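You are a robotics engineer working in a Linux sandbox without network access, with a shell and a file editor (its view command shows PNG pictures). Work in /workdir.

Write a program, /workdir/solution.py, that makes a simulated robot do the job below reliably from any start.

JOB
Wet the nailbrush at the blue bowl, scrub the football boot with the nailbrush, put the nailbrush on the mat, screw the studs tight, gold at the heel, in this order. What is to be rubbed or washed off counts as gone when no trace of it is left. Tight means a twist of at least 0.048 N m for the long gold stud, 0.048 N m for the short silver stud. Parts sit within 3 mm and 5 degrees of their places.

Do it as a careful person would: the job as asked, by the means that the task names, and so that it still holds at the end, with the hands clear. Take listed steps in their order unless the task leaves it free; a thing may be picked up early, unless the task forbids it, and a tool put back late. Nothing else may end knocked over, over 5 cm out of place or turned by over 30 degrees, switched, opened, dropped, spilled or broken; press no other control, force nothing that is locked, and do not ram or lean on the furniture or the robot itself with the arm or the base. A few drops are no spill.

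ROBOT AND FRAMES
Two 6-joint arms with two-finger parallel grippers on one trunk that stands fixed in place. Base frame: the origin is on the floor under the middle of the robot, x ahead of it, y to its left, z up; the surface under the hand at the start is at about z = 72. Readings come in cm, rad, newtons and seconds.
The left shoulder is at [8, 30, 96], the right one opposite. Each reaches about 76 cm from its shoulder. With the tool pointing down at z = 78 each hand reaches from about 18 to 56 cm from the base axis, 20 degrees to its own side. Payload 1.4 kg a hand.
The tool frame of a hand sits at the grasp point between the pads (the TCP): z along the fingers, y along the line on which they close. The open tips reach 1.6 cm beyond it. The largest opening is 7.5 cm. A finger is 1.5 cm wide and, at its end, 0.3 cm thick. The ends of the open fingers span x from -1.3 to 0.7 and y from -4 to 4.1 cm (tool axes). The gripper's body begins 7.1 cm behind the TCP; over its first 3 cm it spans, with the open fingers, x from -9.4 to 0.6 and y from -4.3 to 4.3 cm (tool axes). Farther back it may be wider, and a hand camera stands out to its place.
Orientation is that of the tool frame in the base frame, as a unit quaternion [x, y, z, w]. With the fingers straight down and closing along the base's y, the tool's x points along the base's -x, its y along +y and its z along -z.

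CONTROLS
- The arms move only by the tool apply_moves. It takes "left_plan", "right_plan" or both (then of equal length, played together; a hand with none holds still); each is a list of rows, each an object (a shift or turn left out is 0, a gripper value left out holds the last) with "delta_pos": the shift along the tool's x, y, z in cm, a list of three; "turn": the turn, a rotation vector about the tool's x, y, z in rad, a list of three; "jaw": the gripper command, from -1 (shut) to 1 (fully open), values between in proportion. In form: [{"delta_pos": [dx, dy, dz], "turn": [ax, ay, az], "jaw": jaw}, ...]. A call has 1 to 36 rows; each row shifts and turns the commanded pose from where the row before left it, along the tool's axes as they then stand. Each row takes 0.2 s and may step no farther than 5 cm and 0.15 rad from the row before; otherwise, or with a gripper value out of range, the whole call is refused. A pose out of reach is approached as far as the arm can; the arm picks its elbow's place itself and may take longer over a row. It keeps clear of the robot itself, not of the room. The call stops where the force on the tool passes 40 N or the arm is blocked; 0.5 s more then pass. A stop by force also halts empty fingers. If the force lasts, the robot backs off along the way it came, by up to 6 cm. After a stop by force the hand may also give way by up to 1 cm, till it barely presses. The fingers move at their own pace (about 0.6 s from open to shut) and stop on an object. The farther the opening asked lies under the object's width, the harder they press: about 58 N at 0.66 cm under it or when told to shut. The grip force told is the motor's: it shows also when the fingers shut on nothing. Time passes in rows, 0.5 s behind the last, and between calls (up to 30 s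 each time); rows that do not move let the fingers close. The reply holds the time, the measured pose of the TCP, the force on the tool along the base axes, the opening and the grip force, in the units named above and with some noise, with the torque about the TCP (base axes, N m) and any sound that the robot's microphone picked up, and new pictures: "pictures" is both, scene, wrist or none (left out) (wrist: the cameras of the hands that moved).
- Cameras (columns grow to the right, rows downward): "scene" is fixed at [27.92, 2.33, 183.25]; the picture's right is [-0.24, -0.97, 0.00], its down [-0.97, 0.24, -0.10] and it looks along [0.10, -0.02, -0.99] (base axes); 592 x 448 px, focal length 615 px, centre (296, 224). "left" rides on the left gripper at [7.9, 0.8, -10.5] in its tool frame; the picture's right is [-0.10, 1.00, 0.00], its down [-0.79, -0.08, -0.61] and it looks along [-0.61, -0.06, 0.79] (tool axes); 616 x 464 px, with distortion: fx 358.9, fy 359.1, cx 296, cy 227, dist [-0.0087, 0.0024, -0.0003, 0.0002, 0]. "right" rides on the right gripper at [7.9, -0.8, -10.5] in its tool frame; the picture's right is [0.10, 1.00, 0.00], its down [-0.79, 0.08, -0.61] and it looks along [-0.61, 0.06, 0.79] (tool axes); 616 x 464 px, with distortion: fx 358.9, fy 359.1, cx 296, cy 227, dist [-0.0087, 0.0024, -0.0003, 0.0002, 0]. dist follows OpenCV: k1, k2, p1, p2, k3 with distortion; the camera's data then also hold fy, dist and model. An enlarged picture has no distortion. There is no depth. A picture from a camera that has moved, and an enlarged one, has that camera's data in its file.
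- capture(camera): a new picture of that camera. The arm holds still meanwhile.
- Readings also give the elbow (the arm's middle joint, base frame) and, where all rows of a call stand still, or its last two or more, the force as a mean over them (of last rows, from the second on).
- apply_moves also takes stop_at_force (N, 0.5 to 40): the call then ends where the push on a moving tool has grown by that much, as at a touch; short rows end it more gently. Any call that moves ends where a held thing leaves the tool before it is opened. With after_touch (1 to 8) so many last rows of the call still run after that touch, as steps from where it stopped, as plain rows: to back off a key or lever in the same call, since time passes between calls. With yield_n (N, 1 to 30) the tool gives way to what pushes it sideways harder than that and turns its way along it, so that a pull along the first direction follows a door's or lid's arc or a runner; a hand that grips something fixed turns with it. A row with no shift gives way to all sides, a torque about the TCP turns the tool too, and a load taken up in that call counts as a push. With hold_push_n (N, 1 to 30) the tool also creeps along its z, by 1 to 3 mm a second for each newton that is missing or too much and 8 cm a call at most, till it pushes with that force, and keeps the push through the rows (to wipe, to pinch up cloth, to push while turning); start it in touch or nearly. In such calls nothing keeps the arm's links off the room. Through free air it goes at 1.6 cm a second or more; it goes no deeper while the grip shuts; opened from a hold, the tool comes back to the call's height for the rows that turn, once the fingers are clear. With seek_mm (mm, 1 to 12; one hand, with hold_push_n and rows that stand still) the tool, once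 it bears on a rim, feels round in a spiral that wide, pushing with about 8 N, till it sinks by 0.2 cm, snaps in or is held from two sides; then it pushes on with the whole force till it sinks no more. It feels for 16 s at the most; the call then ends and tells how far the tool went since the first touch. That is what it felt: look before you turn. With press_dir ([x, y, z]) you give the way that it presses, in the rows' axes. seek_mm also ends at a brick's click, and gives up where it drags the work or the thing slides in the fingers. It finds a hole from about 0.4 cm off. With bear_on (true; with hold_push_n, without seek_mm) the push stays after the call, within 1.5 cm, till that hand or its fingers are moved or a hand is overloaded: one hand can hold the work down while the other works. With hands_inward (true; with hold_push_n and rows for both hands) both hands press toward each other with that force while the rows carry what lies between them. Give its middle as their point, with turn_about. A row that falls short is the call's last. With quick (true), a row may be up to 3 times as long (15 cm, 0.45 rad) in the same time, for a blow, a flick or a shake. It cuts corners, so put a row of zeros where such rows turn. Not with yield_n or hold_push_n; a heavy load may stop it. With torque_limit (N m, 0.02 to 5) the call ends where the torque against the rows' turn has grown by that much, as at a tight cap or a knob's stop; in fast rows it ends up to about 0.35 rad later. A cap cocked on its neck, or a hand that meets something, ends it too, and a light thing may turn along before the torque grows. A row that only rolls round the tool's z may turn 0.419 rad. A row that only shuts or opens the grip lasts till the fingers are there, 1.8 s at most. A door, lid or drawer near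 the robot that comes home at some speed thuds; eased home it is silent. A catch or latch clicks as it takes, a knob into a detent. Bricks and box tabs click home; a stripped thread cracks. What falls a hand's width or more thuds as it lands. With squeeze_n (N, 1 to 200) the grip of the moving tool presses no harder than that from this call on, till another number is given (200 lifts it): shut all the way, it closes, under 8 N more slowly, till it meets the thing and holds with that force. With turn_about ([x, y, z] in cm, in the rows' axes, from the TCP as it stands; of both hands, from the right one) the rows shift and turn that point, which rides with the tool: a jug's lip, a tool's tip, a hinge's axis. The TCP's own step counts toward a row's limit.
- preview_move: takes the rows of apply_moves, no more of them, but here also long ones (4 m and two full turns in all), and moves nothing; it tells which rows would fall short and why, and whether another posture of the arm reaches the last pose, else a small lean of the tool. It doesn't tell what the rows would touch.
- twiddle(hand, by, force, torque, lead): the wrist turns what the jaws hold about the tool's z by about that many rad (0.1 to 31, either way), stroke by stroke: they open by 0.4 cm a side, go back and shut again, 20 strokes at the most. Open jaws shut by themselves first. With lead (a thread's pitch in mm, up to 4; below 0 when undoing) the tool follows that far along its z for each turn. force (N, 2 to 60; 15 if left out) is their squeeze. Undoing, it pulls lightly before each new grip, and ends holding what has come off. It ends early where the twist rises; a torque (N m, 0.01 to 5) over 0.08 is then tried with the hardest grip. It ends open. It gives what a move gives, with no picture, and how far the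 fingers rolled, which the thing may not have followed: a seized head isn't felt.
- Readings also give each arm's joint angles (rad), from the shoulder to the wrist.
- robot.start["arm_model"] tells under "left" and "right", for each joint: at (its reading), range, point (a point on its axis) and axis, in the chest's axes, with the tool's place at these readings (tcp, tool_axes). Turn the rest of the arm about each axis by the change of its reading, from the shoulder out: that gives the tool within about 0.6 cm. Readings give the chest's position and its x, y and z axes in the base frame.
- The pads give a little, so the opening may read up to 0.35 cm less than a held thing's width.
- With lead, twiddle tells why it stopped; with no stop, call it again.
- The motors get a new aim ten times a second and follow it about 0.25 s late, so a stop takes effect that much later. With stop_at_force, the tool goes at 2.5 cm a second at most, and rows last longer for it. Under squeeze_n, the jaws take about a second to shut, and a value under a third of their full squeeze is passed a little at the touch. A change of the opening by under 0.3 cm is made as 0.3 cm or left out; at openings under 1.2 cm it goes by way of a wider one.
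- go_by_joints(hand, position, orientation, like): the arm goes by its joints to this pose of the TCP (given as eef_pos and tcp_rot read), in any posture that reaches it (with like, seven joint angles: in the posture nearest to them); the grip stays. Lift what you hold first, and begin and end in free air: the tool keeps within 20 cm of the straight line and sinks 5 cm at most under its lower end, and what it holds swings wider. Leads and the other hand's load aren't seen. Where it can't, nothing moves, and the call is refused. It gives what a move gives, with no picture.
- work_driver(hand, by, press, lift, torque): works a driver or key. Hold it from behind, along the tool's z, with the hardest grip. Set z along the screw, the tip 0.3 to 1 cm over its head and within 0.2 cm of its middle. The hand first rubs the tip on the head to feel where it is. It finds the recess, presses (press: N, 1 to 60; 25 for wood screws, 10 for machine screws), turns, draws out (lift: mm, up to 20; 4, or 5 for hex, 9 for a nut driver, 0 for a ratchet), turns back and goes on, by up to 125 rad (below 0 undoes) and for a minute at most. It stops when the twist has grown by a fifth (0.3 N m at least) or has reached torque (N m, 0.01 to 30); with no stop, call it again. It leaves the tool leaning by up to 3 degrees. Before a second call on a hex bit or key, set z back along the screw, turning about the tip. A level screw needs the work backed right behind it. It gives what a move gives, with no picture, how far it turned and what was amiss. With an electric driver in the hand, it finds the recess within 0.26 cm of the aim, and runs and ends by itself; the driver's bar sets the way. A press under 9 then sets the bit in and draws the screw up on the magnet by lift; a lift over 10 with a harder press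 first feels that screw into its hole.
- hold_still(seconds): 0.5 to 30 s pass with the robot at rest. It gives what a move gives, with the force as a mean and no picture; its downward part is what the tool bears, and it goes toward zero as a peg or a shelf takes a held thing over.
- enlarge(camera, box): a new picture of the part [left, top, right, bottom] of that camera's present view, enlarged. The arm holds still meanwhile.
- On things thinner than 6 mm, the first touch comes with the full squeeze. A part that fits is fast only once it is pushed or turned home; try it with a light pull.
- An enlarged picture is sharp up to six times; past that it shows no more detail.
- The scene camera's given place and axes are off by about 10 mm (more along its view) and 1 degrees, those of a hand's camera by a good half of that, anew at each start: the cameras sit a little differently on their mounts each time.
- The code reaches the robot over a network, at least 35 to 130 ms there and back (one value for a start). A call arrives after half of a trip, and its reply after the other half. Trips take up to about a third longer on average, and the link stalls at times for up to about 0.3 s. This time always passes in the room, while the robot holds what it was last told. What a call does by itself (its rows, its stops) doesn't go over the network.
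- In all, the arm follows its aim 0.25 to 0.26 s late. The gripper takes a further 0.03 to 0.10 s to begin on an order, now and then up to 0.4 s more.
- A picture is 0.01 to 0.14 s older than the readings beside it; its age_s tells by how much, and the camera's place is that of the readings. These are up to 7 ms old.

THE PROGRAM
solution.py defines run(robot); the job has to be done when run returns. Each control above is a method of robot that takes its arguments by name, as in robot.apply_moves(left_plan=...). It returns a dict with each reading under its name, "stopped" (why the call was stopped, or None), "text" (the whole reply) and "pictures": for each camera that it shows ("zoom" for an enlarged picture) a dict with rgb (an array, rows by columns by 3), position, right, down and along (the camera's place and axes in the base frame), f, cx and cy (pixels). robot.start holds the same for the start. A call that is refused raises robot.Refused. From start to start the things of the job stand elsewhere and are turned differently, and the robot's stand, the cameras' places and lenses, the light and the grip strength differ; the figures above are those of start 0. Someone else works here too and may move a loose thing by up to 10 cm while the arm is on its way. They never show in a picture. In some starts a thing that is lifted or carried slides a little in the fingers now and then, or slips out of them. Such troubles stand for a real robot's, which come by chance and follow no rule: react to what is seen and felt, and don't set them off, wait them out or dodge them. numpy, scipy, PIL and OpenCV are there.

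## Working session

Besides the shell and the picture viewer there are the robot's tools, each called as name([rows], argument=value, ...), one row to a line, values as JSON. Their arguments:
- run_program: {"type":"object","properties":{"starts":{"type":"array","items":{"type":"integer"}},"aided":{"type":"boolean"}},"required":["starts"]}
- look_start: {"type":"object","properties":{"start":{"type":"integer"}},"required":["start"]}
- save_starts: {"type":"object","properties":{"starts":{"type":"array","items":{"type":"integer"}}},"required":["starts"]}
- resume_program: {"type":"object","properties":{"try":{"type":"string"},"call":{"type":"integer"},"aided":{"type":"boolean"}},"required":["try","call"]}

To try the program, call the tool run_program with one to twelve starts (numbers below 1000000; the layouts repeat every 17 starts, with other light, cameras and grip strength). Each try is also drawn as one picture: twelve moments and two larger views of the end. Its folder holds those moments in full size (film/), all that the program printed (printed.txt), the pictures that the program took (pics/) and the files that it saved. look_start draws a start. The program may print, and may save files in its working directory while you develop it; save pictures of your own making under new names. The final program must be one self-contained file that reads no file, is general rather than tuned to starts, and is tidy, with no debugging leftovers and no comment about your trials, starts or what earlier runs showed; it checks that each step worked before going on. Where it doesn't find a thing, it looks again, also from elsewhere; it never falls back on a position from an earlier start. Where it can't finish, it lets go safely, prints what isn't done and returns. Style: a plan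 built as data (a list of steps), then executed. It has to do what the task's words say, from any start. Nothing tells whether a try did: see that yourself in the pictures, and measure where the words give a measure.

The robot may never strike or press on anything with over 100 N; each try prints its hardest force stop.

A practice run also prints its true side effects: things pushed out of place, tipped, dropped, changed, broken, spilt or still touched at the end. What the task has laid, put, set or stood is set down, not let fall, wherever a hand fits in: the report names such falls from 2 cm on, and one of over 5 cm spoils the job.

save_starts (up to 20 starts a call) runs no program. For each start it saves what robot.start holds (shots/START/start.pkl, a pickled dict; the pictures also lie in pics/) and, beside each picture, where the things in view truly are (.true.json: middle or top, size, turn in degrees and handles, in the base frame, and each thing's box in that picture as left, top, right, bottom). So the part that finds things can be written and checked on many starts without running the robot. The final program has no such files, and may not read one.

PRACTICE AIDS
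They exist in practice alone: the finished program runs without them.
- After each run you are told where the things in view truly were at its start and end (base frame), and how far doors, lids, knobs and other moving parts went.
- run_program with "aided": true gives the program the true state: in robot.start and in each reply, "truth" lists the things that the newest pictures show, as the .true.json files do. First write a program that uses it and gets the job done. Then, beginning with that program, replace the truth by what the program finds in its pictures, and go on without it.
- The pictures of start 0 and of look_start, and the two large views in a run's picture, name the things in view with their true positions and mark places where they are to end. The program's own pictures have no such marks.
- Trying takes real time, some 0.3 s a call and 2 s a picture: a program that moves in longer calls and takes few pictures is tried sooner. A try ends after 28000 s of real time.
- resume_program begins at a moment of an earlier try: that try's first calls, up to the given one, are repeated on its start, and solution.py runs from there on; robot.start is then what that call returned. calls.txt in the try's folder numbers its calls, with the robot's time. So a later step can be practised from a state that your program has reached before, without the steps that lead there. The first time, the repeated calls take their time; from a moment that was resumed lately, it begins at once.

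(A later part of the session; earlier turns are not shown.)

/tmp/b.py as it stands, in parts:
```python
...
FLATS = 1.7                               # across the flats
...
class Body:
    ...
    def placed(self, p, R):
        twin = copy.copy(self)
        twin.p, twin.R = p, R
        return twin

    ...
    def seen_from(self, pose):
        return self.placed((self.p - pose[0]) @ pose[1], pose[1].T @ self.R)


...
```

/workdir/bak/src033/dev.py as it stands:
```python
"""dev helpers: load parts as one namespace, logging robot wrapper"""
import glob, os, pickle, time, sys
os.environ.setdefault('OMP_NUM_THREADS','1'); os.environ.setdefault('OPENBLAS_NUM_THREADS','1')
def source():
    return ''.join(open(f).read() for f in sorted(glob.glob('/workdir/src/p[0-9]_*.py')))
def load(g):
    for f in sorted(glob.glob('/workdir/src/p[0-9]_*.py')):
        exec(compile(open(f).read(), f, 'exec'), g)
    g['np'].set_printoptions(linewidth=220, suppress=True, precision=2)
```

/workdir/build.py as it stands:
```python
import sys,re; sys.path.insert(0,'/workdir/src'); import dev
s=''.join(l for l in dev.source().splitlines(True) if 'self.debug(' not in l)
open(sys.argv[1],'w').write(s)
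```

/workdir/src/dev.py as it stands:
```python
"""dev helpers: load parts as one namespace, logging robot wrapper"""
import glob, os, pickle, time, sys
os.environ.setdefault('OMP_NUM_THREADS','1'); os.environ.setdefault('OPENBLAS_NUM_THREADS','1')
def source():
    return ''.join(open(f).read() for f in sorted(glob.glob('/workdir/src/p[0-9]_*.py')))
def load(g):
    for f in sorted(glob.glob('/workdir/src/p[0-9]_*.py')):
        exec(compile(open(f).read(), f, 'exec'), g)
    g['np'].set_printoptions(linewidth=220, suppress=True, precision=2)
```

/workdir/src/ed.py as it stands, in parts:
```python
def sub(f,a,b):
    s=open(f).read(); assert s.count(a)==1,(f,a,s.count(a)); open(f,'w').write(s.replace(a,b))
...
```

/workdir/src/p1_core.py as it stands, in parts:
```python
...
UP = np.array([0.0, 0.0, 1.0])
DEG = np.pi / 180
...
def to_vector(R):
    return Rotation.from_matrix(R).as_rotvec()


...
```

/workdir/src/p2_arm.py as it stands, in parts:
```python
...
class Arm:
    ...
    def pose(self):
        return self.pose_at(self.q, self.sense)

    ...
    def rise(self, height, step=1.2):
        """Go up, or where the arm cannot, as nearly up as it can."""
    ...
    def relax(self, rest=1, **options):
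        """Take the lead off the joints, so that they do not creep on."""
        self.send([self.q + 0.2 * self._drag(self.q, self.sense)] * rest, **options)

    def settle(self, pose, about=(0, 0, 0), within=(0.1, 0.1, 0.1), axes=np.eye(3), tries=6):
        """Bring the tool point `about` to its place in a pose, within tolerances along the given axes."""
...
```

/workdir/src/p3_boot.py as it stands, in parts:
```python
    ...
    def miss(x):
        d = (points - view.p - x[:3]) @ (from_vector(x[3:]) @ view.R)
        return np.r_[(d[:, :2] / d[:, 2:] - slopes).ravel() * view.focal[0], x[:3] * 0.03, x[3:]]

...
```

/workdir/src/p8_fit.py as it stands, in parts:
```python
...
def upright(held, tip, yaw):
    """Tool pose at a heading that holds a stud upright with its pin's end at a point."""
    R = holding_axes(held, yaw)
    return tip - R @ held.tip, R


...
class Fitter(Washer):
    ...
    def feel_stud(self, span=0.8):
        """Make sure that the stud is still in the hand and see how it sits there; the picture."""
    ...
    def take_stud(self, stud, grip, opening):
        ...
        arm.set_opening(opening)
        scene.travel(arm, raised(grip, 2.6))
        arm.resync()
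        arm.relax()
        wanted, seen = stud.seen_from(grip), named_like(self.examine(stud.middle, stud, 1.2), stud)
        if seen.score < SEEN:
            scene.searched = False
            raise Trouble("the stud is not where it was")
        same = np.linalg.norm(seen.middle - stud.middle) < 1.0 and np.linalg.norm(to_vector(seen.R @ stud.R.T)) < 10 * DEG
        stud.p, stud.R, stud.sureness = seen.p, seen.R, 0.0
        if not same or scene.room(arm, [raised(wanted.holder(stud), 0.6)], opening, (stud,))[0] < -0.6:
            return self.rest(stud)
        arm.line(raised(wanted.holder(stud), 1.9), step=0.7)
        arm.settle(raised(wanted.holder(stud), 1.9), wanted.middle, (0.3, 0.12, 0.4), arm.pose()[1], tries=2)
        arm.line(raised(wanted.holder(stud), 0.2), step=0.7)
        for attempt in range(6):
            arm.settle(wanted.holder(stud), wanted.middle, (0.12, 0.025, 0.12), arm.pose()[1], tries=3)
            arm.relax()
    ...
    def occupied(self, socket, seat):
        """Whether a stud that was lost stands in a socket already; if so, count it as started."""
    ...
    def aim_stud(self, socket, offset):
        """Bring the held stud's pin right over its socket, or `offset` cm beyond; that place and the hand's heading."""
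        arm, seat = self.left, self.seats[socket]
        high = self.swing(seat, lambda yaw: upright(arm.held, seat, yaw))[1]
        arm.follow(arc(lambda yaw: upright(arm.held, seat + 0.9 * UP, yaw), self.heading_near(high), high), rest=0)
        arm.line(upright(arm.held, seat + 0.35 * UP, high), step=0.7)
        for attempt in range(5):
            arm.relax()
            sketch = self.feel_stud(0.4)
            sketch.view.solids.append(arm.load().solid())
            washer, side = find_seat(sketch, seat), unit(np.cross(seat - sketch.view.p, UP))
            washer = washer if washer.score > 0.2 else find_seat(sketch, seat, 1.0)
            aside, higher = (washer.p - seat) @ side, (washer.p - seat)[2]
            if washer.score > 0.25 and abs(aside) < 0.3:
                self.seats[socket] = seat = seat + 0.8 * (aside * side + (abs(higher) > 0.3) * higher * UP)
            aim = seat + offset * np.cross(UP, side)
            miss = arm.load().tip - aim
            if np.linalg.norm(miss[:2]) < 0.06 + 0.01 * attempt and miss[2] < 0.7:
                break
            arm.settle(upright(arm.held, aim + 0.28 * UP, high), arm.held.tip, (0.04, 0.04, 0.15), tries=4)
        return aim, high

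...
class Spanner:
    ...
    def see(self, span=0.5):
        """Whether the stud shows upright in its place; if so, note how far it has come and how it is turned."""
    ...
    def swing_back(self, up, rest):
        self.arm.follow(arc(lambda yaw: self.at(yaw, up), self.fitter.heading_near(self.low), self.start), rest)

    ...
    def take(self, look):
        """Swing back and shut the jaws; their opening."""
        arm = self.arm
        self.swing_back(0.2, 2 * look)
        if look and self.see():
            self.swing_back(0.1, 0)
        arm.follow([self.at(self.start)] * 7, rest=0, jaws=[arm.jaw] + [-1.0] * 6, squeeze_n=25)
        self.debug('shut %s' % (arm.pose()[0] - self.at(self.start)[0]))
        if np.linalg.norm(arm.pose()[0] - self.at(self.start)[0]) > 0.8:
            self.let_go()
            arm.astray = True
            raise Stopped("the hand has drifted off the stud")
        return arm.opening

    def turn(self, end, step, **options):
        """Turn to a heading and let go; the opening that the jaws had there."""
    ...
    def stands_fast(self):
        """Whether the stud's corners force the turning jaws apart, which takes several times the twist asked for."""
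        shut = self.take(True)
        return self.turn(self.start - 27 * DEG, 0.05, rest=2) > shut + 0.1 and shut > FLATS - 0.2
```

```bash
cd /workdir; cat src/p9_plan.py src/p7_wash.py
```

```text
# ---------------------------------------------------------------- the plan

SOCKET_ORDER = {4: "far toe", 5: "near toe", 2: "far middle", 3: "near middle", 0: "far heel", 1: "near heel"}
Step = collections.namedtuple("Step", "goal action arguments tries vital", defaults=((), 6, True))


class Worker(Fitter):
    """Carries out a plan, and leaves everything safe whatever comes of it."""

    def recover(self):
        for arm in (self.left, self.right):
            if arm.astray:
                self.scene.get_free(arm)
            self.lost_brush(arm)

    def attempt(self, step):
        """Whether a step came off within its tries."""
        for _ in range(step.tries):
            try:
                self.recover()
                step.action(*step.arguments)
                return True
            except Exception as trouble:
                print(f"{step.goal}: {trouble}")
        return False

    def let_go(self, arm):
        """Set down what a hand holds, in a good place or else on what lies under it."""
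        if isinstance(arm.held, Stud):
            self.attempt(Step("put the stud down", lambda: arm.held and self.lay_stud(self.best_lay(0)), tries=2))
        elif arm.held:
            self.attempt(Step("put the brush down", self.stow_brush, tries=2))
        if arm.held:
            spheres = arm.load().spheres()
            height = (spheres[:, 2] - spheres[:, 3] - self.scene.ground(spheres[:, :3])).min()
            self.attempt(Step("lower the hand", lambda: arm.line(raised(arm.pose(), -height), 1.0, stop_at_force=15), tries=1))
            arm.held = None
            arm.set_opening(min(arm.opening + 1.5, FULL_OPENING), rest=4)
            arm.back_off()

    def withdraw(self):
        for arm in (self.left, self.right):
            self.let_go(arm)
        for arm in (self.left, self.right):
            self.park(arm)

    def carry_out(self, plan):
        undone = {step.goal: None for step in plan}
        for step in plan:
            if self.attempt(step):
                undone.pop(step.goal, None)
            elif step.vital:
                break
        self.attempt(Step("clear the hands", self.withdraw, tries=3))
        print("Not done: " + "; ".join(undone) if undone else "The job is done.")


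def make_plan(worker):
    studs = [Step(f"screw a {KINDS[socket]} stud tight in the {place} socket", worker.screw_in, (socket,), vital=False)
             for socket, place in SOCKET_ORDER.items()]
    return [Step("find the boot, the bowl, the brush and the mat", worker.find_things, tries=3),
            Step("calibrate the left hand", worker.calibrate, (worker.left, 5), 3),
            Step("calibrate the right hand", worker.calibrate, (worker.right, 4), 3),
            Step("wet the brush at the bowl", worker.wet_brush, tries=10),
            Step("scrub the boot", worker.scrub, tries=10),
            Step("put the brush on the mat", worker.stow_brush, tries=10),
            Step("calibrate the left hand for the studs", worker.calibrate, (worker.left, 7), 3),
            *studs,
            *studs,         # one that failed may come off once the others are out of its way
            Step("free the hands", worker.withdraw, tries=3),
            Step("leave the brush on the mat", worker.check_brush, tries=3)]


def run(robot):
    worker = Worker(robot)
    worker.carry_out(make_plan(worker))


# ---------------------------------------------------------------- washing

PINCH = np.array([0, 0, 0.8])             # the point between the pads that goes to the middle of the brush's back
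DIP = 3.5                                 # how far the bristles go below the rim
SOLE_LANES, SOLE_ENDS = (0.0, 1.0, -1.0), (-10.2, 11.7)
SCRUB_FORCE, SCRUB_DRAG = 3.0, 0.4        # N, and the share of it that moves the brush along


def standing_brush(foot, yaw, pitch=0.0):
    R = spin(UP, yaw) @ spin((0, 1, 0), pitch)
    return Brush(foot + BRUSH[2] * R[:, 2], R)


def raised(pose, height, up=UP):
    return pose[0] + height * up, pose[1]


def brush_grips(brush):
    """Tool poses that take a brush from above, each with its drawback: across its back, or from back to bristles."""
    if abs(brush.R[2, 1]) > abs(brush.axis[2]):
        up, centre, rises = brush.R[:, 1], brush.p - BRUSH[2] / 2 * brush.axis, (0.2, 0.7)
    else:
        up, centre, rises = brush.axis, brush.middle, (-0.15,) if brush.axis[2] > 0 else (0.2, 0.6)
    up = up * np.sign(up[2])
    for end, lean, shift, rise in itertools.product((1, -1), np.arange(-10, 61, 5) * DEG, (0, -1.5, -3, -4), rises):
        along = end * brush.R[:, 0]
        R = np.array([along, np.cross(up, along), up]).T @ attitude(0, lean)
        drawback = -0.25 * shift + 1.2 * max(0, abs(lean - 0.65) - 0.15) + rise - rises[0]
        yield (centre + rise * up + shift * along - R @ PINCH, R), drawback


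def squared(held):
    """A brush in the tool's frame as the shut jaws leave it; held across its back, with its x pointing away from the wrist."""
    across = np.array([0, 1.0, 0])
    if abs(held.axis[1]) > 0.7:
        along, axis = unit(held.R[:, 0] * (1 - across)), across * np.sign(held.axis[1])
        return held.placed(held.p * (1 - across) + BRUSH[2] / 2 * axis, np.array([along, np.cross(axis, along), axis]).T)
    axis = unit(held.axis * (1 - across))
    return held.placed(held.p * (1 - across), np.array([np.cross(across, axis), across, axis]).T)


def usable(held):
    """Whether a brush is held with its bristles free and away from the hand."""
    return held.axis[2] < -0.1


def firm(held):
    """Whether the pads still cover enough of the brush's back."""
    return (PINCH - held.middle) @ held.axis < 0.4


class Washer(Surveyor):
    """Wets the brush, scrubs the sole and puts the brush away."""

    def __init__(self, robot):
        super().__init__(robot)
        self.known = {}

    # -- plans

    def best_setting(self, arm, held, places, lift, opening=BRUSH[1], skip=()):
        """Of some (brush, drawback) pairs the one that an arm reaches with most ease, and that ease."""
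        skip = (self.scene.brush, *skip)
        poses = [held.holder(brush) for brush, _ in places]
        room = np.min([self.scene.room(arm, [raised(pose, up) for pose in poses], opening, skip) for up in (-0.3, lift)], 0)
        ease = np.where(room > 0.15, np.minimum(room, 1.2) + 2 - [drawback for _, drawback in places], -1.0)
        return places[ease.argmax()][0], ease.max()

    def dips(self, arm):
        bowl = self.scene.bowl
        for turn, pitch in itertools.product(np.arange(-45, 46, 15) * DEG, np.array([0, -5, -10, 5]) * DEG):
            brush = standing_brush(bowl.p - DIP * UP, heading(bowl.p - arm.base) + turn, pitch)
            yield brush.placed(brush.p + (bowl.p - brush.middle) * [1, 1, 0], brush.R), 0.2 * abs(turn) + 6 * abs(pitch)

    def stows(self):
        mat = self.scene.mat
        for turn, along in itertools.product(np.arange(-180, 180, 10) * DEG, np.arange(-4, 4.1, 1.0)):
            reach = abs(spin(UP, turn)[:2, :2]) @ BRUSH[:2] / 2 + [abs(along), 0]
            yield (standing_brush(mat.p + along * mat.R[:, 0], heading(mat.R[:, 0]) + turn),
                   0.15 * abs(along) + 0.6 * np.clip(reach + 1.0 - MAT / 2, 0, None).sum())

    def lanes(self, arm, held):
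        """The heading at which an arm scrubs the whole sole with most ease, and that ease."""
        boot = self.scene.boot
        ends = boot.world([(x, y, 0) for x in SOLE_LANES[1:] for y in SOLE_ENDS])
        yaws = heading(boot.p - arm.base) + np.arange(-60, 61, 10) * DEG
        poses = [raised(held.holder(standing_brush(end, yaw)), up) for yaw in yaws for end in ends for up in (-0.3, 2.5)]
        room = self.scene.room(arm, poses, BRUSH[1], (self.scene.brush,)).reshape(len(yaws), -1).min(1)
        ease = np.where(room > 0.15, np.minimum(room, 1.2) + 2 - 0.5 * abs(np.sin(yaws - boot.yaw)), -1.0)
        return yaws[ease.argmax()], ease.max()

    def ease(self, arm, held, use):
        """How well a grip serves a use: one of the arm's own, or (the arm to take over, its uses)."""
        if use == "pass":
            return self.best_pass(arm, held)[0]
        if use == "dip":
            return self.best_setting(arm, held, list(self.dips(arm)), 7)[1]
        if use == "stow":
            return self.best_setting(arm, held, list(self.stows()), 3, 6.0)[1]
        if use == "scrub":
            return self.lanes(arm, held)[1]
        return self.best_setting(arm, held, self.relays(*use), 3, 6.0)[1]

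    def best_grip(self, arm, brush, uses):
        """The grip (pose and opening) on a brush that serves some uses best, and how well."""
        grips, best = list(brush_grips(brush)), (None, -1.0)
        for opening in (FULL_OPENING, 5.4):
            room = np.min([self.scene.room(arm, [raised(pose, up) for pose, _ in grips], min(opening, 7.0), (self.scene.brush,))
                           for up in (0, 2, 4)], 0)
            worth = np.where(room > 0.15, np.minimum(room, 1.2) + 2 - [drawback for _, drawback in grips], -1.0)
            for i in np.argsort(-worth):
                if worth[i] <= max(best[1], 0):
                    break
                held, ease = squared(brush.seen_from(grips[i][0])), worth[i]
                for use in uses if usable(held) else ["pass"]:
                    if ease > best[1]:
                        key = arm.side, use, *np.round(np.r_[held.p, held.axis], 1)
                            self.known[key] = self.ease(arm, held, use)
                        ease = min(ease, self.known[key] - grips[i][1])
                best = max(best, ((grips[i][0], opening), ease), key=lambda b: b[1])
            if best[1] > 0:
                break
        return best

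    def best_pass(self, giver, held):
        """How the other hand best takes a brush over in the air: the ease, the brush there, and the brush in that hand."""
        taker, scene, model = self.other(giver), self.scene, standing_brush(np.zeros(3), 0.0)
        giving, spheres = held.holder(model), np.vstack([hand_spheres(width, taker.mount[0][1]) for width in (BRUSH[1], 6.5)])
        solids = hand_solids(giving, BRUSH[1]) + hand_solids(giving, 5.5) + wrist_solids(giving)
        grips = []
        for (p, R), drawback in brush_grips(model):
            gap = min((solid_distance(p + up * UP + spheres[:, :3] @ R.T, solids) - spheres[:, 3]).min() for up in (0, 3))
            grips += [((p, R), min(gap, 1.2) + 2 - drawback)] if gap > 0.4 else []
        angles = np.arange(-180, 180, 22.5) * DEG
        turns = spin(UP, angles)[:, None, None] @ spin((0, 1, 0), [-0.5, 0, 0.5])[:, None] @ spin((1, 0, 0), angles)
        turns = turns.reshape(-1, 3, 3)
        places = scene.boot.world(list(itertools.product((-15, -7, 1), (-30, -22, -14, -6), (-3, 3, 9))))
        places, turns = np.repeat(places, len(turns), 0), np.tile(turns, (len(places), 1, 1))

        def postures(arm, pose, chosen):
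            return arm.joints(places[chosen] + turns[chosen] @ pose[0], turns[chosen] @ pose[1])

        def roomy(arm, poses, chosen):
            for pose in poses:
                chosen = chosen[arm.chain.margin(postures(arm, pose, chosen)) > 0.06]
            return chosen

        best = -1.0, None, None
        reached = roomy(giver, (giving, raised(giving, -6, giving[1][:, 2])), np.arange(len(places)))
        for grip, worth in sorted(grips, key=lambda grip: -grip[1])[:12:2]:
            chosen = roomy(taker, (grip, raised(grip, 4)), reached) if worth > best[0] else []
            if len(chosen):
                chosen = chosen[np.argsort(places[chosen, 2], kind="stable")][::1 + len(chosen) // 200]
                mine, theirs = postures(giver, giving, chosen), postures(taker, grip, chosen)
                links = giver.chain.forward(mine)[2][:, 2:, None] - taker.chain.forward(theirs)[2][:, None, 2:]
                room = np.min([scene.clearance(giver, mine, 5.5, held, (scene.brush,)) - 2,
                               scene.clearance(taker, theirs, 6.5, None, (scene.brush,)) - 2,
                               np.linalg.norm(links, axis=3).min((1, 2)) - 20], 0)
                margin = np.minimum(giver.chain.margin(mine), taker.chain.margin(theirs))
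                drawback = 0.04 * (places[chosen, 2] - scene.table - 11) + 3 * np.clip(0.2 - margin, 0, 1)
                ease = np.where(room > 0, worth - drawback, -1.0)
                i = chosen[ease.argmax()]
                best = max(best, (ease.max(), model.carried((places[i], turns[i])), model.seen_from(grip)), key=lambda b: b[0])
        return best

    def relays(self, taker, uses):
        """Places on the sole, or else on the mat, from which an arm can take the brush over for its uses."""
        if (taker, uses) not in self.known:
            scene, places = self.scene, []
            feet = [(scene.boot.world([0, y, 0]), 0.0) for y in (-8, -5)]
            feet += [(scene.mat.p + y * scene.mat.R[:, 0], 0.5) for y in (-3, 0, 3)]
            for (foot, drawback), yaw in itertools.product(feet, np.arange(-90, 90, 15) * DEG):
                brush = standing_brush(foot, yaw)
                ease = self.best_grip(taker, brush, uses)[1]
                places += [(standing_brush(foot, yaw + end), 3.2 - ease + drawback if ease > 0 else 9) for end in (0, np.pi)]
            self.known[taker, uses] = places
        return self.known[taker, uses]

    # -- handling

    def lost_brush(self, arm):
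        """Whether the brush has left a hand; if so, take it to lie below and get the hand out of the way."""
        if not isinstance(arm.held, Brush) or abs(arm.opening - BRUSH[1]) < 0.6:
            return False
        brush, arm.held, self.scene.searched = arm.load(), None, False
        self.scene.brush = standing_brush(np.r_[brush.middle[:2], self.scene.ground(brush.middle)], heading(brush.R[:, 0]))
        arm.set_opening(5.4)
        arm.rise(np.clip(self.scene.brush.p[2] + 6 - arm.pose()[0][2], 0.5, 6))
        return True

    def feel_brush(self, arm):
        """Make sure that the brush is still in the hand, and see how it has turned or slid there; the picture."""
        view = arm.view(self.robot.capture(camera=arm.side)["pictures"][arm.side])
        if self.lost_brush(arm):
            raise Trouble("the brush left the hand")
        (p, R), guess, closing = arm.pose(), arm.load(), abs(arm.held.R[1]) > 0.7
        silhouettes = [Silhouette(view, guess.middle, radius=12)]
        doubts = [np.r_[np.where(closing, 0.02, slide), np.where(closing, 0.1, 0.003)] for slide in (0.005, 0.3)]
        seen, slid = (fit_brush(guess, silhouettes, doubt, p + R @ PINCH) for doubt in doubts)
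        seen = slid if slid.score > seen.score + 0.02 else seen
        self.scene.brush, arm.held = None, squared(seen.seen_from(arm.pose())) if seen.score > 0.5 else arm.held
        return view

    def grasp_brush(self, arm, pose, opening, up=UP):
        """Come down on the brush along a direction, and shut the jaws on it."""
        scene, held = self.scene, self.scene.brush.seen_from(pose)
        arm.set_opening(opening)
        scene.travel(arm, raised(pose, 4, up))
        for height in (0.8, 0):
            if not self.see_brush(arm) or np.linalg.norm(held.holder(scene.brush)[0] - pose[0]) > 2.5:
                raise Trouble("the brush is not where it was")
            arm.line(raised(held.holder(scene.brush), height, up), step=1.2)
        self.see_brush(arm)
        arm.set_opening(0, rest=6, squeeze_n=60)
        if abs(arm.opening - BRUSH[1]) > 0.6:
            arm.set_opening(opening, rest=4)
            arm.line(raised(arm.pose(), 4, up), step=1.2)
            raise Trouble("the jaws missed the brush")
        arm.held, scene.brush = squared(scene.brush.seen_from(arm.pose())), None

    def take_brush(self, arm, grip):
        self.grasp_brush(arm, *grip)
        arm.rise(3)
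        self.feel_brush(arm)

    def pass_brush(self, giver):
        """Have the other hand take a brush that is held the wrong way round."""
        taker, scene = self.other(giver), self.scene
        _, brush, held = self.best_pass(giver, giver.held)
        if brush is None:
            raise Trouble("the brush cannot be passed from hand to hand")
        self.park(taker)
        scene.travel(giver, giver.held.holder(brush))
        giver.relax()
        self.feel_brush(giver)
        scene.brush = giver.load()
        self.grasp_brush(taker, held.holder(scene.brush), 6.5, scene.brush.axis)
        giver.held = None
        giver.set_opening(5.5, rest=4)
        giver.line(raised(giver.pose(), -6, giver.pose()[1][:, 2]), step=1.2)
        self.park(giver)

    def set_brush(self, arm, place):
        self.scene.travel(arm, raised(arm.held.holder(place), 3))
        self.feel_brush(arm)
        arm.line(raised(arm.held.holder(place), -0.6), step=0.8, rest=2)
        arm.relax()
        brush, arm.held = arm.load(), None
        self.scene.brush = standing_brush(np.r_[brush.foot[:2], place.foot[2]], heading(brush.R[:, 0]))
        arm.set_opening(6.0, rest=3)
        arm.rise(4)
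        arm.set_opening(FULL_OPENING)

    def pick_brush(self, choices):
        """Find the brush and take it by the first of some choices that can be had: a hand, and lists of uses for its grip."""
        scene = self.scene

        def choose():
            for hand, wanted in choices:
                grips = [self.best_grip(hand, scene.brush, uses) for uses in wanted]
                grip, ease = grips[0] if grips[0][1] > max(0, grips[-1][1] - 0.6) else grips[-1]
                if ease > 0:
                    return hand, grip
            return (self.left if scene.brush.p[1] > 0 else self.right), None

        looker = self.find_brush(choose()[0])
        among_studs = box_distance(scene.boot.local(scene.brush.middle), *STUD_AREA) < 5
        if among_studs and scene.brush.p[2] < scene.boot.p[2] and not scene.searched:
            self.survey()
            looker = None
        hand, grip = choose()
        if hand is not looker:
            self.find_brush(hand)
            hand, grip = choose()
        if grip is None:
            raise Trouble("the brush cannot be taken")
        self.park(self.other(hand))
        self.take_brush(hand, grip)

    def hold_brush(self, arm, use, wish=()):
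        """Get the brush into a hand in a grip that serves a use, and if it can be, a further one."""
        other, options, relay = self.other(arm), [(use, *wish), (use,)], [((arm, (use,)),)]
        for _ in range(8):
            holder = arm if arm.held else other if other.held else None
            if holder is None:
                self.pick_brush([(arm, options), (other, relay), (arm, relay)])
                continue
            self.feel_brush(holder)
            if not usable(holder.held):
                self.pass_brush(holder)
                continue
            if holder is arm and firm(arm.held) and self.ease(arm, arm.held, use) > 0:
                return
            choices = [self.best_setting(holder, holder.held, self.relays(arm, uses), 3, 6.0) for uses in options]
            place, ease = choices[0] if choices[0][1] > choices[1][1] - 0.6 else choices[1]
            if ease <= 0:
                raise Trouble("there is no place to pass the brush on")
            self.park(self.other(holder))
            self.set_brush(holder, place)
        raise Trouble("no grip on the brush will serve")

    # -- steps

    def wet_brush(self):
        arm, scene = self.right, self.scene
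        if not self.left.held:
            self.locate(arm, "bowl")
        self.hold_brush(arm, "dip", [(self.left, ("scrub",))])
        self.park(self.left)
        place = self.best_setting(arm, arm.held, list(self.dips(arm)), 7)[0]
        for height in (7.5, 4.5):
            bowl = scene.bowl.p
            scene.travel(arm, raised(arm.held.holder(place), height))
            dry = self.feel_brush(arm)
            dry.solids.append(arm.load().solid())
            if not self.see_bowl(dry, 1.0) or np.linalg.norm(scene.bowl.p - bowl) > 2.5:
                raise Trouble("the bowl is not where it was")
            place = place.placed(place.p + scene.bowl.p - bowl, place.R)
        pose, before = arm.held.holder(place), bristle_tone(dry, arm.load())
        for depth in (0, 0.4):
            arm.line(raised(pose, 4), step=1)
            arm.settle(raised(pose, 4), PINCH, (0.15, 0.15, 0.3), tries=2)
            arm.line(raised(pose, -depth), step=0.6, rest=12)
            under = scene.bowl.p[2] - arm.load().foot[2] > DIP - 0.3
            arm.line(raised(pose, 4.5), step=0.6, rest=12)
            if bristle_tone(self.feel_brush(arm), arm.load()) < 0.85 * before or (under and depth):
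                return
        raise Trouble("the bristles did not get wet")

    def mud_left(self, arm):
        """Area (square cm) of the sole that looks stained from every side; a shadow moves with the hand."""
        boot, grain = self.scene.boot, 0.1
        local = np.stack(np.meshgrid(np.arange(-5.5, 5.5, grain), np.arange(-12, 12.5, grain), [0], indexing="ij"), -1)[:, :, 0]
        bare = sole_distance(local[..., 0], local[..., 1]) < -1.1
        bare &= np.linalg.norm(local[..., None, :] - SOCKETS, axis=-1).min(-1) > 1.3
        points, stained, used = boot.world(local), bare.copy(), []
        while len(used) < 4 and stained.sum() > 10:
            doubtful = points[stained][::1 + stained.sum() // 150]
            shown = self.visit(arm, doubtful, (22, 27, 33), used)
            part = doubtful[shown] if shown.any() else doubtful
            view = arm.zoom((part.min(0) + part.max(0)) / 2, 1.4 * np.linalg.norm(np.ptp(part, axis=0)) + 8)
            seen = view.shows(points.reshape(-1, 3), [arm.load().solid()]).reshape(bare.shape)
            seen = (bare & ndimage.binary_erosion(seen, iterations=7, border_value=1)).astype(np.float32)
            tone = np.log(view.colours(points, grain).mean(-1) + 5)
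            tone = cv2.GaussianBlur(tone * seen, (0, 0), 2) / np.maximum(cv2.GaussianBlur(seen, (0, 0), 2), 1e-6)
            clean = cv2.erode(cv2.dilate(tone * seen, np.ones((31, 31))) + 9 * (1 - seen), np.ones((31, 31)))
            stained &= (seen == 0) | (clean - tone > 0.03)
        return stained.sum() * grain ** 2

    def scrub_round(self, arm, force):
        self.hold_brush(arm, "scrub", ["stow"])
        self.park(self.right)
        boot, yaw = self.scene.boot, self.lanes(arm, arm.held)[0]

        def at(x, y, height=0.0):
            return raised(arm.held.holder(standing_brush(boot.world([x, y, 0]), yaw)), height)

        self.scene.travel(arm, at(0, 0, 2.5))
        self.feel_brush(arm)
        if not firm(arm.held):
            raise Trouble("the brush has slid in the fingers")
        arm.resync()
        poses = between(arm.pose(), at(0, 0), 0.8)
        forces = [np.zeros(3)] * len(poses)
        for x, y in [*itertools.product(SOLE_LANES * 3, SOLE_ENDS), (0, 0)]:
            stroke = between(poses[-1], at(x, y), 2.2)
            forces += [force * (SCRUB_DRAG * unit(stroke[-1][0] - poses[-1][0]) - UP)] * len(stroke)
            poses += stroke
        arm.push(poses + between(poses[-1], at(0, 0, 2.5), 0.9), forces + [np.zeros(3)] * 4, arm.held.foot)
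        self.feel_brush(arm)

    def scrub(self):
        """Scrub till no mud shows, and one round more; wet the brush again if the mud stays."""
        arm, force, mud = self.left, SCRUB_FORCE, np.inf
        for _ in range(5):
            self.scrub_round(arm, force)
            before, mud = mud, self.mud_left(arm)
            if mud <= 0.1:
                return self.scrub_round(arm, force)
            if mud > 0.6 * before:
                force = min(1.2 * force, 1.45 * SCRUB_FORCE)
        self.wet_brush()
        raise Trouble("some mud is left")

    def stow_brush(self):
        arm = self.left if self.left.held and self.ease(self.left, self.left.held, "stow") > 2 else self.right
        self.hold_brush(arm, "stow")
        self.locate(arm, "mat")
        self.set_brush(arm, self.best_setting(arm, arm.held, list(self.stows()), 3, 6.0)[0])
        if not self.brush_on_mat(arm):
            raise Trouble("the brush is not on the mat")

    def brush_on_mat(self, arm):
        self.find_brush(arm)
        brush, mat = self.scene.brush, self.scene.mat
        return rectangle(MAT)(*((brush.spheres()[:, :3] - mat.p) @ mat.R).T[:2]).max() <= 0

    def check_brush(self):
        """See that the brush still lies on the mat, and put it back if it does not."""
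        if not (self.left.held or self.right.held):
            self.locate(self.right, "mat")
            if self.brush_on_mat(self.right):
                return
        self.stow_brush()


def bristle_tone(view, brush):
    """Brightness of the bristles at the near end of a held brush, against that of its back."""
    def tone(low, high):
        y, z = np.meshgrid(np.linspace(-1, 1, 60), np.linspace(low, high, 20))
        return np.percentile(view.colours(brush.p + np.stack([0 * y - 4.7, y, z], -1) @ brush.R.T, 0.02)[..., 0], 70)

    return tone(-3.1, -2.4) / tone(-1.3, -0.6)
```

```bash
cd /workdir; cat src/ed.py; cat full.py; grep -n "^FLATS\|FLATS =" src/p*.py; sed -n 1,110p src/p4_stud.py; diff -r src bak/src033 | head
```

```text
def sub(f,a,b):
    s=open(f).read(); assert s.count(a)==1,(f,a,s.count(a)); open(f,'w').write(s.replace(a,b))
def cut(f,a,b,new):
    s=open(f).read(); assert s.count(a)==1,(f,a,s.count(a)); i=s.index(a); j=s.index(b,i) if b else len(s); open(f,'w').write(s[:i]+new+s[j:])
C,A,B,D,S,T,W,F,P=['/workdir/src/'+n+'.py' for n in('p1_core','p2_arm','p3_boot','p4_stud','p5_space','p6_things','p7_wash','p8_fit','p9_plan')]
L='/workdir/src/p7_look.py'
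import sys; sys.path.insert(0,'/workdir/src')
import dev,pickle,time; dev.load(globals()); exec(open('/workdir/src/exp.py').read())
@guard
def run(robot):
    J=Worker(robot); spy_all(robot,J); J.carry_out(make_plan(J))
src/p4_stud.py:5:FLATS = 1.7                               # across the flats


# ---------------------------------------------------------------- a stud and its outline

FLATS = 1.7                               # across the flats
CORNER = FLATS / np.sqrt(3)
HEX = np.array([0, 0.05, 0.8, 0.9])        # heights of the underside, the flats' two ends and the cone's foot
HEX_RADII = np.array([0.94, CORNER, CORNER, 0.88])
PIN, PIN_RADIUS = 0.5, 0.245
CONES = {"gold": np.array([0.8, 0.36, 1.9, 0.21]),      # foot radius, tip radius, height, rounding
         "silver": np.array([0.8, 0.4, 1.5, 0.19])}
WASHER = (0.29, 0.754)                     # radii of a socket's hole and rim
HEX_NORMALS = level((np.arange(6) + 0.5) * np.pi / 3)


class Body:
    """A rigid thing of known shape; `score` tells how well its edges were last seen."""

    CENTRE = np.zeros(3)

    def __init__(self, p, R):
        self.p, self.R, self.score = np.array(p, float), R, 0.0

    @property
    def axis(self):
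        return self.R[:, 2]

    @property
    def middle(self):
        return self.p + self.R @ self.CENTRE

    @property
    def tilt(self):
        return np.arccos(np.clip(self.axis[2], -1, 1))

    def placed(self, p, R):
        twin = copy.copy(self)
        twin.p, twin.R = p, R
        return twin

    def carried(self, pose):
        return self.placed(pose[0] + pose[1] @ self.p, pose[1] @ self.R)

    def holder(self, body):
        """Pose of a tool that holds this body (given in the tool's frame) where another one is."""
        R = body.R @ self.R.T
        return body.p - R @ self.p, R

    def seen_from(self, pose):
        return self.placed((self.p - pose[0]) @ pose[1], pose[1].T @ self.R)


class Rings(Body):
    """Circles round one axis."""

    def __init__(self, p, radii):
        super().__init__(p, np.eye(3))
        self.radii = radii

    def edges(self, eye):
        around = level(np.arange(48) * np.pi / 24) @ self.R.T
        along = np.cross(self.axis, around)
        length = np.linalg.norm(np.cross(along, unit(eye - self.p)), axis=1) * np.pi / 24
        return (np.vstack([self.p + around * r for r in self.radii]), np.vstack([along] * len(self.radii)),
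                np.concatenate([length * r for r in self.radii]))


class Stud(Body):
    """p is the middle of the hexagon's underside, z runs up the cone, x to a corner."""

    CENTRE = np.array([0, 0, 0.425])

    def __init__(self, kind, p, R):
        super().__init__(p, R)
        self.kind, self.sureness = kind, 0.0        # the score of the pictures that gave its distance

    @property
    def tip(self):
        return self.p - PIN * self.axis

    def solid(self):
        normals = np.vstack([HEX_NORMALS, UP, -UP]) @ self.R.T
        return normals, normals @ self.p + np.r_[[FLATS / 2] * 6, CONES[self.kind][2], 0] + 0.05

    def spheres(self):
        return np.c_[self.p + np.outer([-0.25, 0.4, CONES[self.kind][2] - 0.55], self.axis), [0.25, 1.0, 0.6]]

    def hull(self):
        _, tip, height, rounding = CONES[self.kind]
        ring = level(np.arange(12) * np.pi / 6)
        return self.p + np.vstack([ring[::2] * CORNER, ring[::2] * CORNER + HEX[2] * UP, ring * PIN_RADIUS - PIN * UP,
                                   ring * (tip + rounding) + (height - 0.06) * UP]) @ self.R.T

    def edges(self, eye, count=6):
        """Points, directions and lengths of the edges that show from a viewpoint."""
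        foot, tip, height, rounding = CONES[self.kind]
        eye = (eye - self.p) @ self.R
        t = ((np.arange(count) + 0.5) / count)[:, None]
        parts = []

        def segment(a, b, worth=1.0):
            parts.append((a + (0.08 + 0.84 * t) * (b - a), np.tile(unit(b - a), (count, 1)),
                          np.full(count, worth * np.linalg.norm(b - a) / count)))

        def arc(points, around, radius, keep, worth=1.0):
            parts.append((points[keep], np.cross(UP, around)[keep],
                          np.full(keep.sum(), worth * 2 * np.pi * radius / len(around))))

        corners = level(np.arange(7) * np.pi / 3)
        rings = [corners * radius + z * UP for radius, z in zip(HEX_RADII, HEX)]
```

```bash
cd /workdir; cat > /tmp/e36.py <<'EOF'
exec(open('/workdir/src/ed.py').read())
sub(D,'''    def seen_from(self, pose):
        return self.placed((self.p - pose[0]) @ pose[1], pose[1].T @ self.R)
''','''    def seen_from(self, pose):
        return self.placed((self.p - pose[0]) @ pose[1], pose[1].T @ self.R)

    def alike(self, body, distance, angle):
        """Whether another body lies within a distance and an angle of this one."""
        return np.linalg.norm(body.middle - self.middle) < distance and np.linalg.norm(to_vector(body.R @ self.R.T)) < angle
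''')
sub(F,'''        same = np.linalg.norm(seen.middle - stud.middle) < 1.0 and np.linalg.norm(to_vector(seen.R @ stud.R.T)) < 10 * DEG
''','''        same = stud.alike(seen, 1.0, 10 * DEG)
''')
sub(F,'''        arm.relax()
        self.feel_stud()
        if self.occupied(socket, seat):
''','''        arm.relax()
        held = arm.held
        self.feel_stud()
        if held.alike(arm.held, 0.3, 8 * DEG):       # within what a picture against a busy ground can tell
            arm.held = held
        if self.occupied(socket, seat):
''')
sub(F,'''                break
            arm.settle(upright(arm.held, aim + 0.28 * UP, high)''','''                break
            if miss[2] < 0.12:                       # the pin must not be dragged over the washer
                arm.rise(0.3)
            arm.settle(upright(arm.held, aim + 0.28 * UP, high)''')
sub(F,'''        return self.turn(self.start - 27 * DEG, 0.05, rest=2) > shut + 0.1 and shut > FLATS - 0.2''',
'''        return self.turn(self.start - 27 * DEG, 0.05, rest=2) > max(shut, FLATS - 0.06) + 0.1 and shut > FLATS - 0.2''')
sub(F,'''        self.swing_back(0.2, 2 * look)
        if look and self.see():
            self.swing_back(0.1, 0)
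''','''        self.swing_back(0.2, 2)
        if look:
            self.see()
        self.swing_back(0.1, 0)
''')
EOF
python3 /tmp/e36.py; diff -r src bak/src033; grep -n "def debug" -A14 src/dev.py src/exp.py | head -60; grep -h "shut \[" runs/03[45]*/printed.txt | head -40
```

```text
diff -r src/p4_stud.py bak/src033/p4_stud.py
52,55d51
<     def alike(self, body, distance, angle):
<         """Whether another body lies within a distance and an angle of this one."""
<         return np.linalg.norm(body.middle - self.middle) < distance and np.linalg.norm(to_vector(body.R @ self.R.T)) < angle
< 
diff -r src/p8_fit.py bak/src033/p8_fit.py
194c194
<         same = stud.alike(seen, 1.0, 10 * DEG)
---
>         same = np.linalg.norm(seen.middle - stud.middle) < 1.0 and np.linalg.norm(to_vector(seen.R @ stud.R.T)) < 10 * DEG
285d284
<         held = arm.held
287,288d285
<         if held.alike(arm.held, 0.3, 8 * DEG):       # within what a picture against a busy ground can tell
<             arm.held = held
324,325d320
<             if miss[2] < 0.12:                       # the pin must not be dragged over the washer
<                 arm.rise(0.3)
445,448c440,442
<         self.swing_back(0.2, 2)
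<         if look:
<             self.see()
<         self.swing_back(0.1, 0)
---
>         self.swing_back(0.2, 2 * look)
>         if look and self.see():
>             self.swing_back(0.1, 0)
481c475
<         return self.turn(self.start - 27 * DEG, 0.05, rest=2) > max(shut, FLATS - 0.06) + 0.1 and shut > FLATS - 0.2
---
>         return self.turn(self.start - 27 * DEG, 0.05, rest=2) > shut + 0.1 and shut > FLATS - 0.2
```

```bash
cd /workdir; python3 build.py /tmp/new.py && python3 lint.py /tmp/new.py; cp full.py solution.py; grep -rn "debug" src/dev.py src/exp.py | head
```

```text
undefined set()
unused globals {'ROUNDING'}
unused methods set()
stored never read set()
unknown attrs set()
long lines 0 128
src/exp.py:143:    pickle.dump({k:enc(v) for k,v in J.__dict__.items() if k not in('robot','known','debug') and not callable(v)},open(name,'wb')); log('FROZEN',name,'at call',TR.get('n'))
src/exp.py:198:    J.debug=lambda tag:say('    '+tag,J.left,GRIP); Spanner.debug=lambda self,tag:J.debug(tag)
```

run_program(starts=[154,159,160,162], aided=true)

```text
start 154: the program ran to its end; ended at 2627 s after 1277 calls; force stops 0; side effects: none; picture: runs/036_start154/film.png
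truly, at the start (base frame, cm): nailbrush middle [31.9, -20.1, 74.1], turned 90.0 degrees; blue bowl middle [54.4, -24.8, 74.5], turned -122.0 degrees; football boot middle [50.0, 14.0, 82.0], turned -90.0 degrees; mat top [36.5, -20.0, 72.3], turned -90.0 degrees; long gold stud middle [32.5, 24.6, 74.1], turned -175.0 degrees; long gold stud middle [32.5, 12.6, 74.1], turned -98.0 degrees; short silver stud middle [42.7, 31.4, 73.9], turned 116.0 degrees; short silver stud middle [40.4, 21.9, 73.9], turned 146.0 degrees; short silver stud middle [32.6, 3.8, 73.9], turned 123.0 degrees; iron shoe last middle [50.0, 14.0, 79.0], turned -90.0 degrees; small green work board middle [45.0, 14.0, 72.9], turned -90.0 degrees
truly, at the end (base frame, cm): nailbrush middle [36.5, -19.9, 74.1], turned -94.0 degrees; blue bowl middle [54.4, -24.8, 74.5], turned -122.0 degrees; football boot middle [50.2, 14.0, 82.0], turned -90.0 degrees; mat top [36.5, -20.0, 72.3], turned -90.0 degrees; long gold stud middle [48.2, 23.7, 87.1], turned 22.0 degrees; long gold stud middle [52.3, 23.7, 87.1], turned 144.0 degrees; short silver stud middle [52.7, 5.5, 86.9], turned -117.0 degrees; short silver stud middle [47.3, 11.2, 86.9], turned -82.0 degrees; short silver stud middle [47.2, 5.5, 86.9], turned -76.0 degrees; short silver stud middle [53.6, 11.2, 86.9], turned -111.0 degrees
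The job is done.

start 159: the program ran to its end; ended at 2678 s after 1335 calls; force stops 0; side effects: none; picture: runs/036_start159/film.png
truly, at the start (base frame, cm): nailbrush middle [46.8, -19.3, 74.1], turned 119.0 degrees; blue bowl middle [62.5, -22.9, 74.5], turned -143.0 degrees; football boot middle [55.0, 14.0, 82.0], turned -90.0 degrees; mat top [41.5, -20.0, 72.3], turned -90.0 degrees; long gold stud middle [35.0, 19.6, 72.8], turned 99.0 degrees; long gold stud middle [39.0, 11.7, 74.1], turned 87.0 degrees; short silver stud middle [38.3, 27.0, 73.9], turned 23.0 degrees; short silver stud middle [42.5, 16.5, 74.3], turned -39.0 degrees; short silver stud middle [34.8, 6.8, 72.9], turned -121.0 degrees; short silver stud middle [41.4, -2.5, 73.9], turned -140.0 degrees; iron shoe last middle [55.0, 14.0, 79.0], turned -90.0 degrees; small green work board middle [50.0, 14.0, 72.9], turned -90.0 degrees
truly, at the end (base frame, cm): nailbrush middle [41.3, -19.4, 74.1], turned -100.0 degrees; blue bowl middle [62.5, -22.9, 74.5], turned -143.0 degrees; football boot middle [55.1, 14.1, 82.0], turned -90.0 degrees; mat top [41.5, -20.0, 72.3], turned -90.0 degrees; long gold stud middle [53.0, 23.8, 87.1], turned -7.0 degrees; long gold stud middle [57.1, 23.8, 87.1], turned -95.0 degrees; short silver stud middle [57.7, 5.6, 86.9], turned 122.0 degrees; short silver stud middle [58.5, 11.3, 86.9], turned 118.0 degrees; short silver stud middle [52.2, 11.3, 86.9], turned -82.0 degrees; short silver stud middle [52.2, 5.6, 86.9], turned 63.0 degrees
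The job is done.

start 160: the program ran to its end; ended at 2771 s after 1381 calls; force stops 0; side effects: none; picture: runs/036_start160/film.png
truly, at the start (base frame, cm): nailbrush middle [31.2, -10.4, 74.1], turned -70.0 degrees; blue bowl middle [51.6, -13.8, 74.5], turned 90.0 degrees; football boot middle [50.0, 19.0, 82.0], turned -90.0 degrees; mat top [36.5, -15.0, 72.3], turned -90.0 degrees; long gold stud middle [37.5, 26.5, 74.5], turned -90.0 degrees; long gold stud middle [33.4, 16.3, 74.1], turned -130.0 degrees; short silver stud middle [28.8, 34.4, 73.0], turned 55.0 degrees; short silver stud middle [40.0, 18.0, 73.9], turned 82.0 degrees; short silver stud middle [30.9, 10.9, 73.0], turned -142.0 degrees; short silver stud middle [36.2, -0.3, 73.9], turned 11.0 degrees; iron shoe last middle [50.0, 19.0, 79.0], turned -90.0 degrees; small green work board middle [45.0, 19.0, 72.9], turned -90.0 degrees
truly, at the end (base frame, cm): nailbrush middle [36.1, -14.4, 74.1], turned 70.0 degrees; blue bowl middle [51.6, -13.8, 74.5], turned 90.0 degrees; football boot middle [50.3, 19.1, 82.0], turned -90.0 degrees; mat top [36.5, -15.0, 72.3], turned -90.0 degrees; long gold stud middle [48.2, 28.8, 87.1], turned 90.0 degrees; long gold stud middle [52.3, 28.8, 87.1], turned 90.0 degrees; short silver stud middle [53.7, 16.3, 86.9], turned -16.0 degrees; short silver stud middle [47.4, 16.3, 86.9], turned -135.0 degrees; short silver stud middle [47.4, 10.6, 86.9], turned -55.0 degrees; short silver stud middle [52.9, 10.6, 86.9], turned -171.0 degrees
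The job is done.

start 162: the program ran to its end; ended at 2623 s after 1380 calls; force stops 0; side effects: none; picture: runs/036_start162/film.png
truly, at the start (base frame, cm): nailbrush middle [49.9, -21.1, 74.1], turned -95.0 degrees; blue bowl middle [67.5, -19.1, 74.5], turned -146.0 degrees; football boot middle [60.0, 14.0, 82.0], turned -90.0 degrees; mat top [46.5, -20.0, 72.3], turned -90.0 degrees; long gold stud middle [43.1, 19.2, 74.1], turned 49.0 degrees; long gold stud middle [40.9, 11.9, 73.2], turned -125.0 degrees; short silver stud middle [42.2, 31.0, 73.9], turned 104.0 degrees; short silver stud middle [44.7, 14.3, 73.7], turned 96.0 degrees; short silver stud middle [52.0, 9.0, 73.9], turned 109.0 degrees; short silver stud middle [42.4, 1.5, 73.9], turned -145.0 degrees; small green work board middle [55.0, 14.0, 72.9], turned -90.0 degrees; iron shoe last middle [60.0, 14.0, 79.0], turned -90.0 degrees
truly, at the end (base frame, cm): nailbrush middle [45.8, -21.8, 74.1], turned 129.0 degrees; blue bowl middle [67.5, -19.1, 74.5], turned -146.0 degrees; football boot middle [60.3, 13.9, 82.0], turned -90.0 degrees; mat top [46.5, -20.0, 72.3], turned -90.0 degrees; long gold stud middle [62.3, 23.6, 87.1], turned -156.0 degrees; long gold stud middle [58.2, 23.6, 87.1], turned 24.0 degrees; short silver stud middle [63.6, 11.1, 86.9], turned -119.0 degrees; short silver stud middle [57.3, 11.1, 86.9], turned 132.0 degrees; short silver stud middle [57.3, 5.4, 86.9], turned -114.0 degrees; short silver stud middle [62.8, 5.4, 86.9], turned -8.0 degrees
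The job is done.
```

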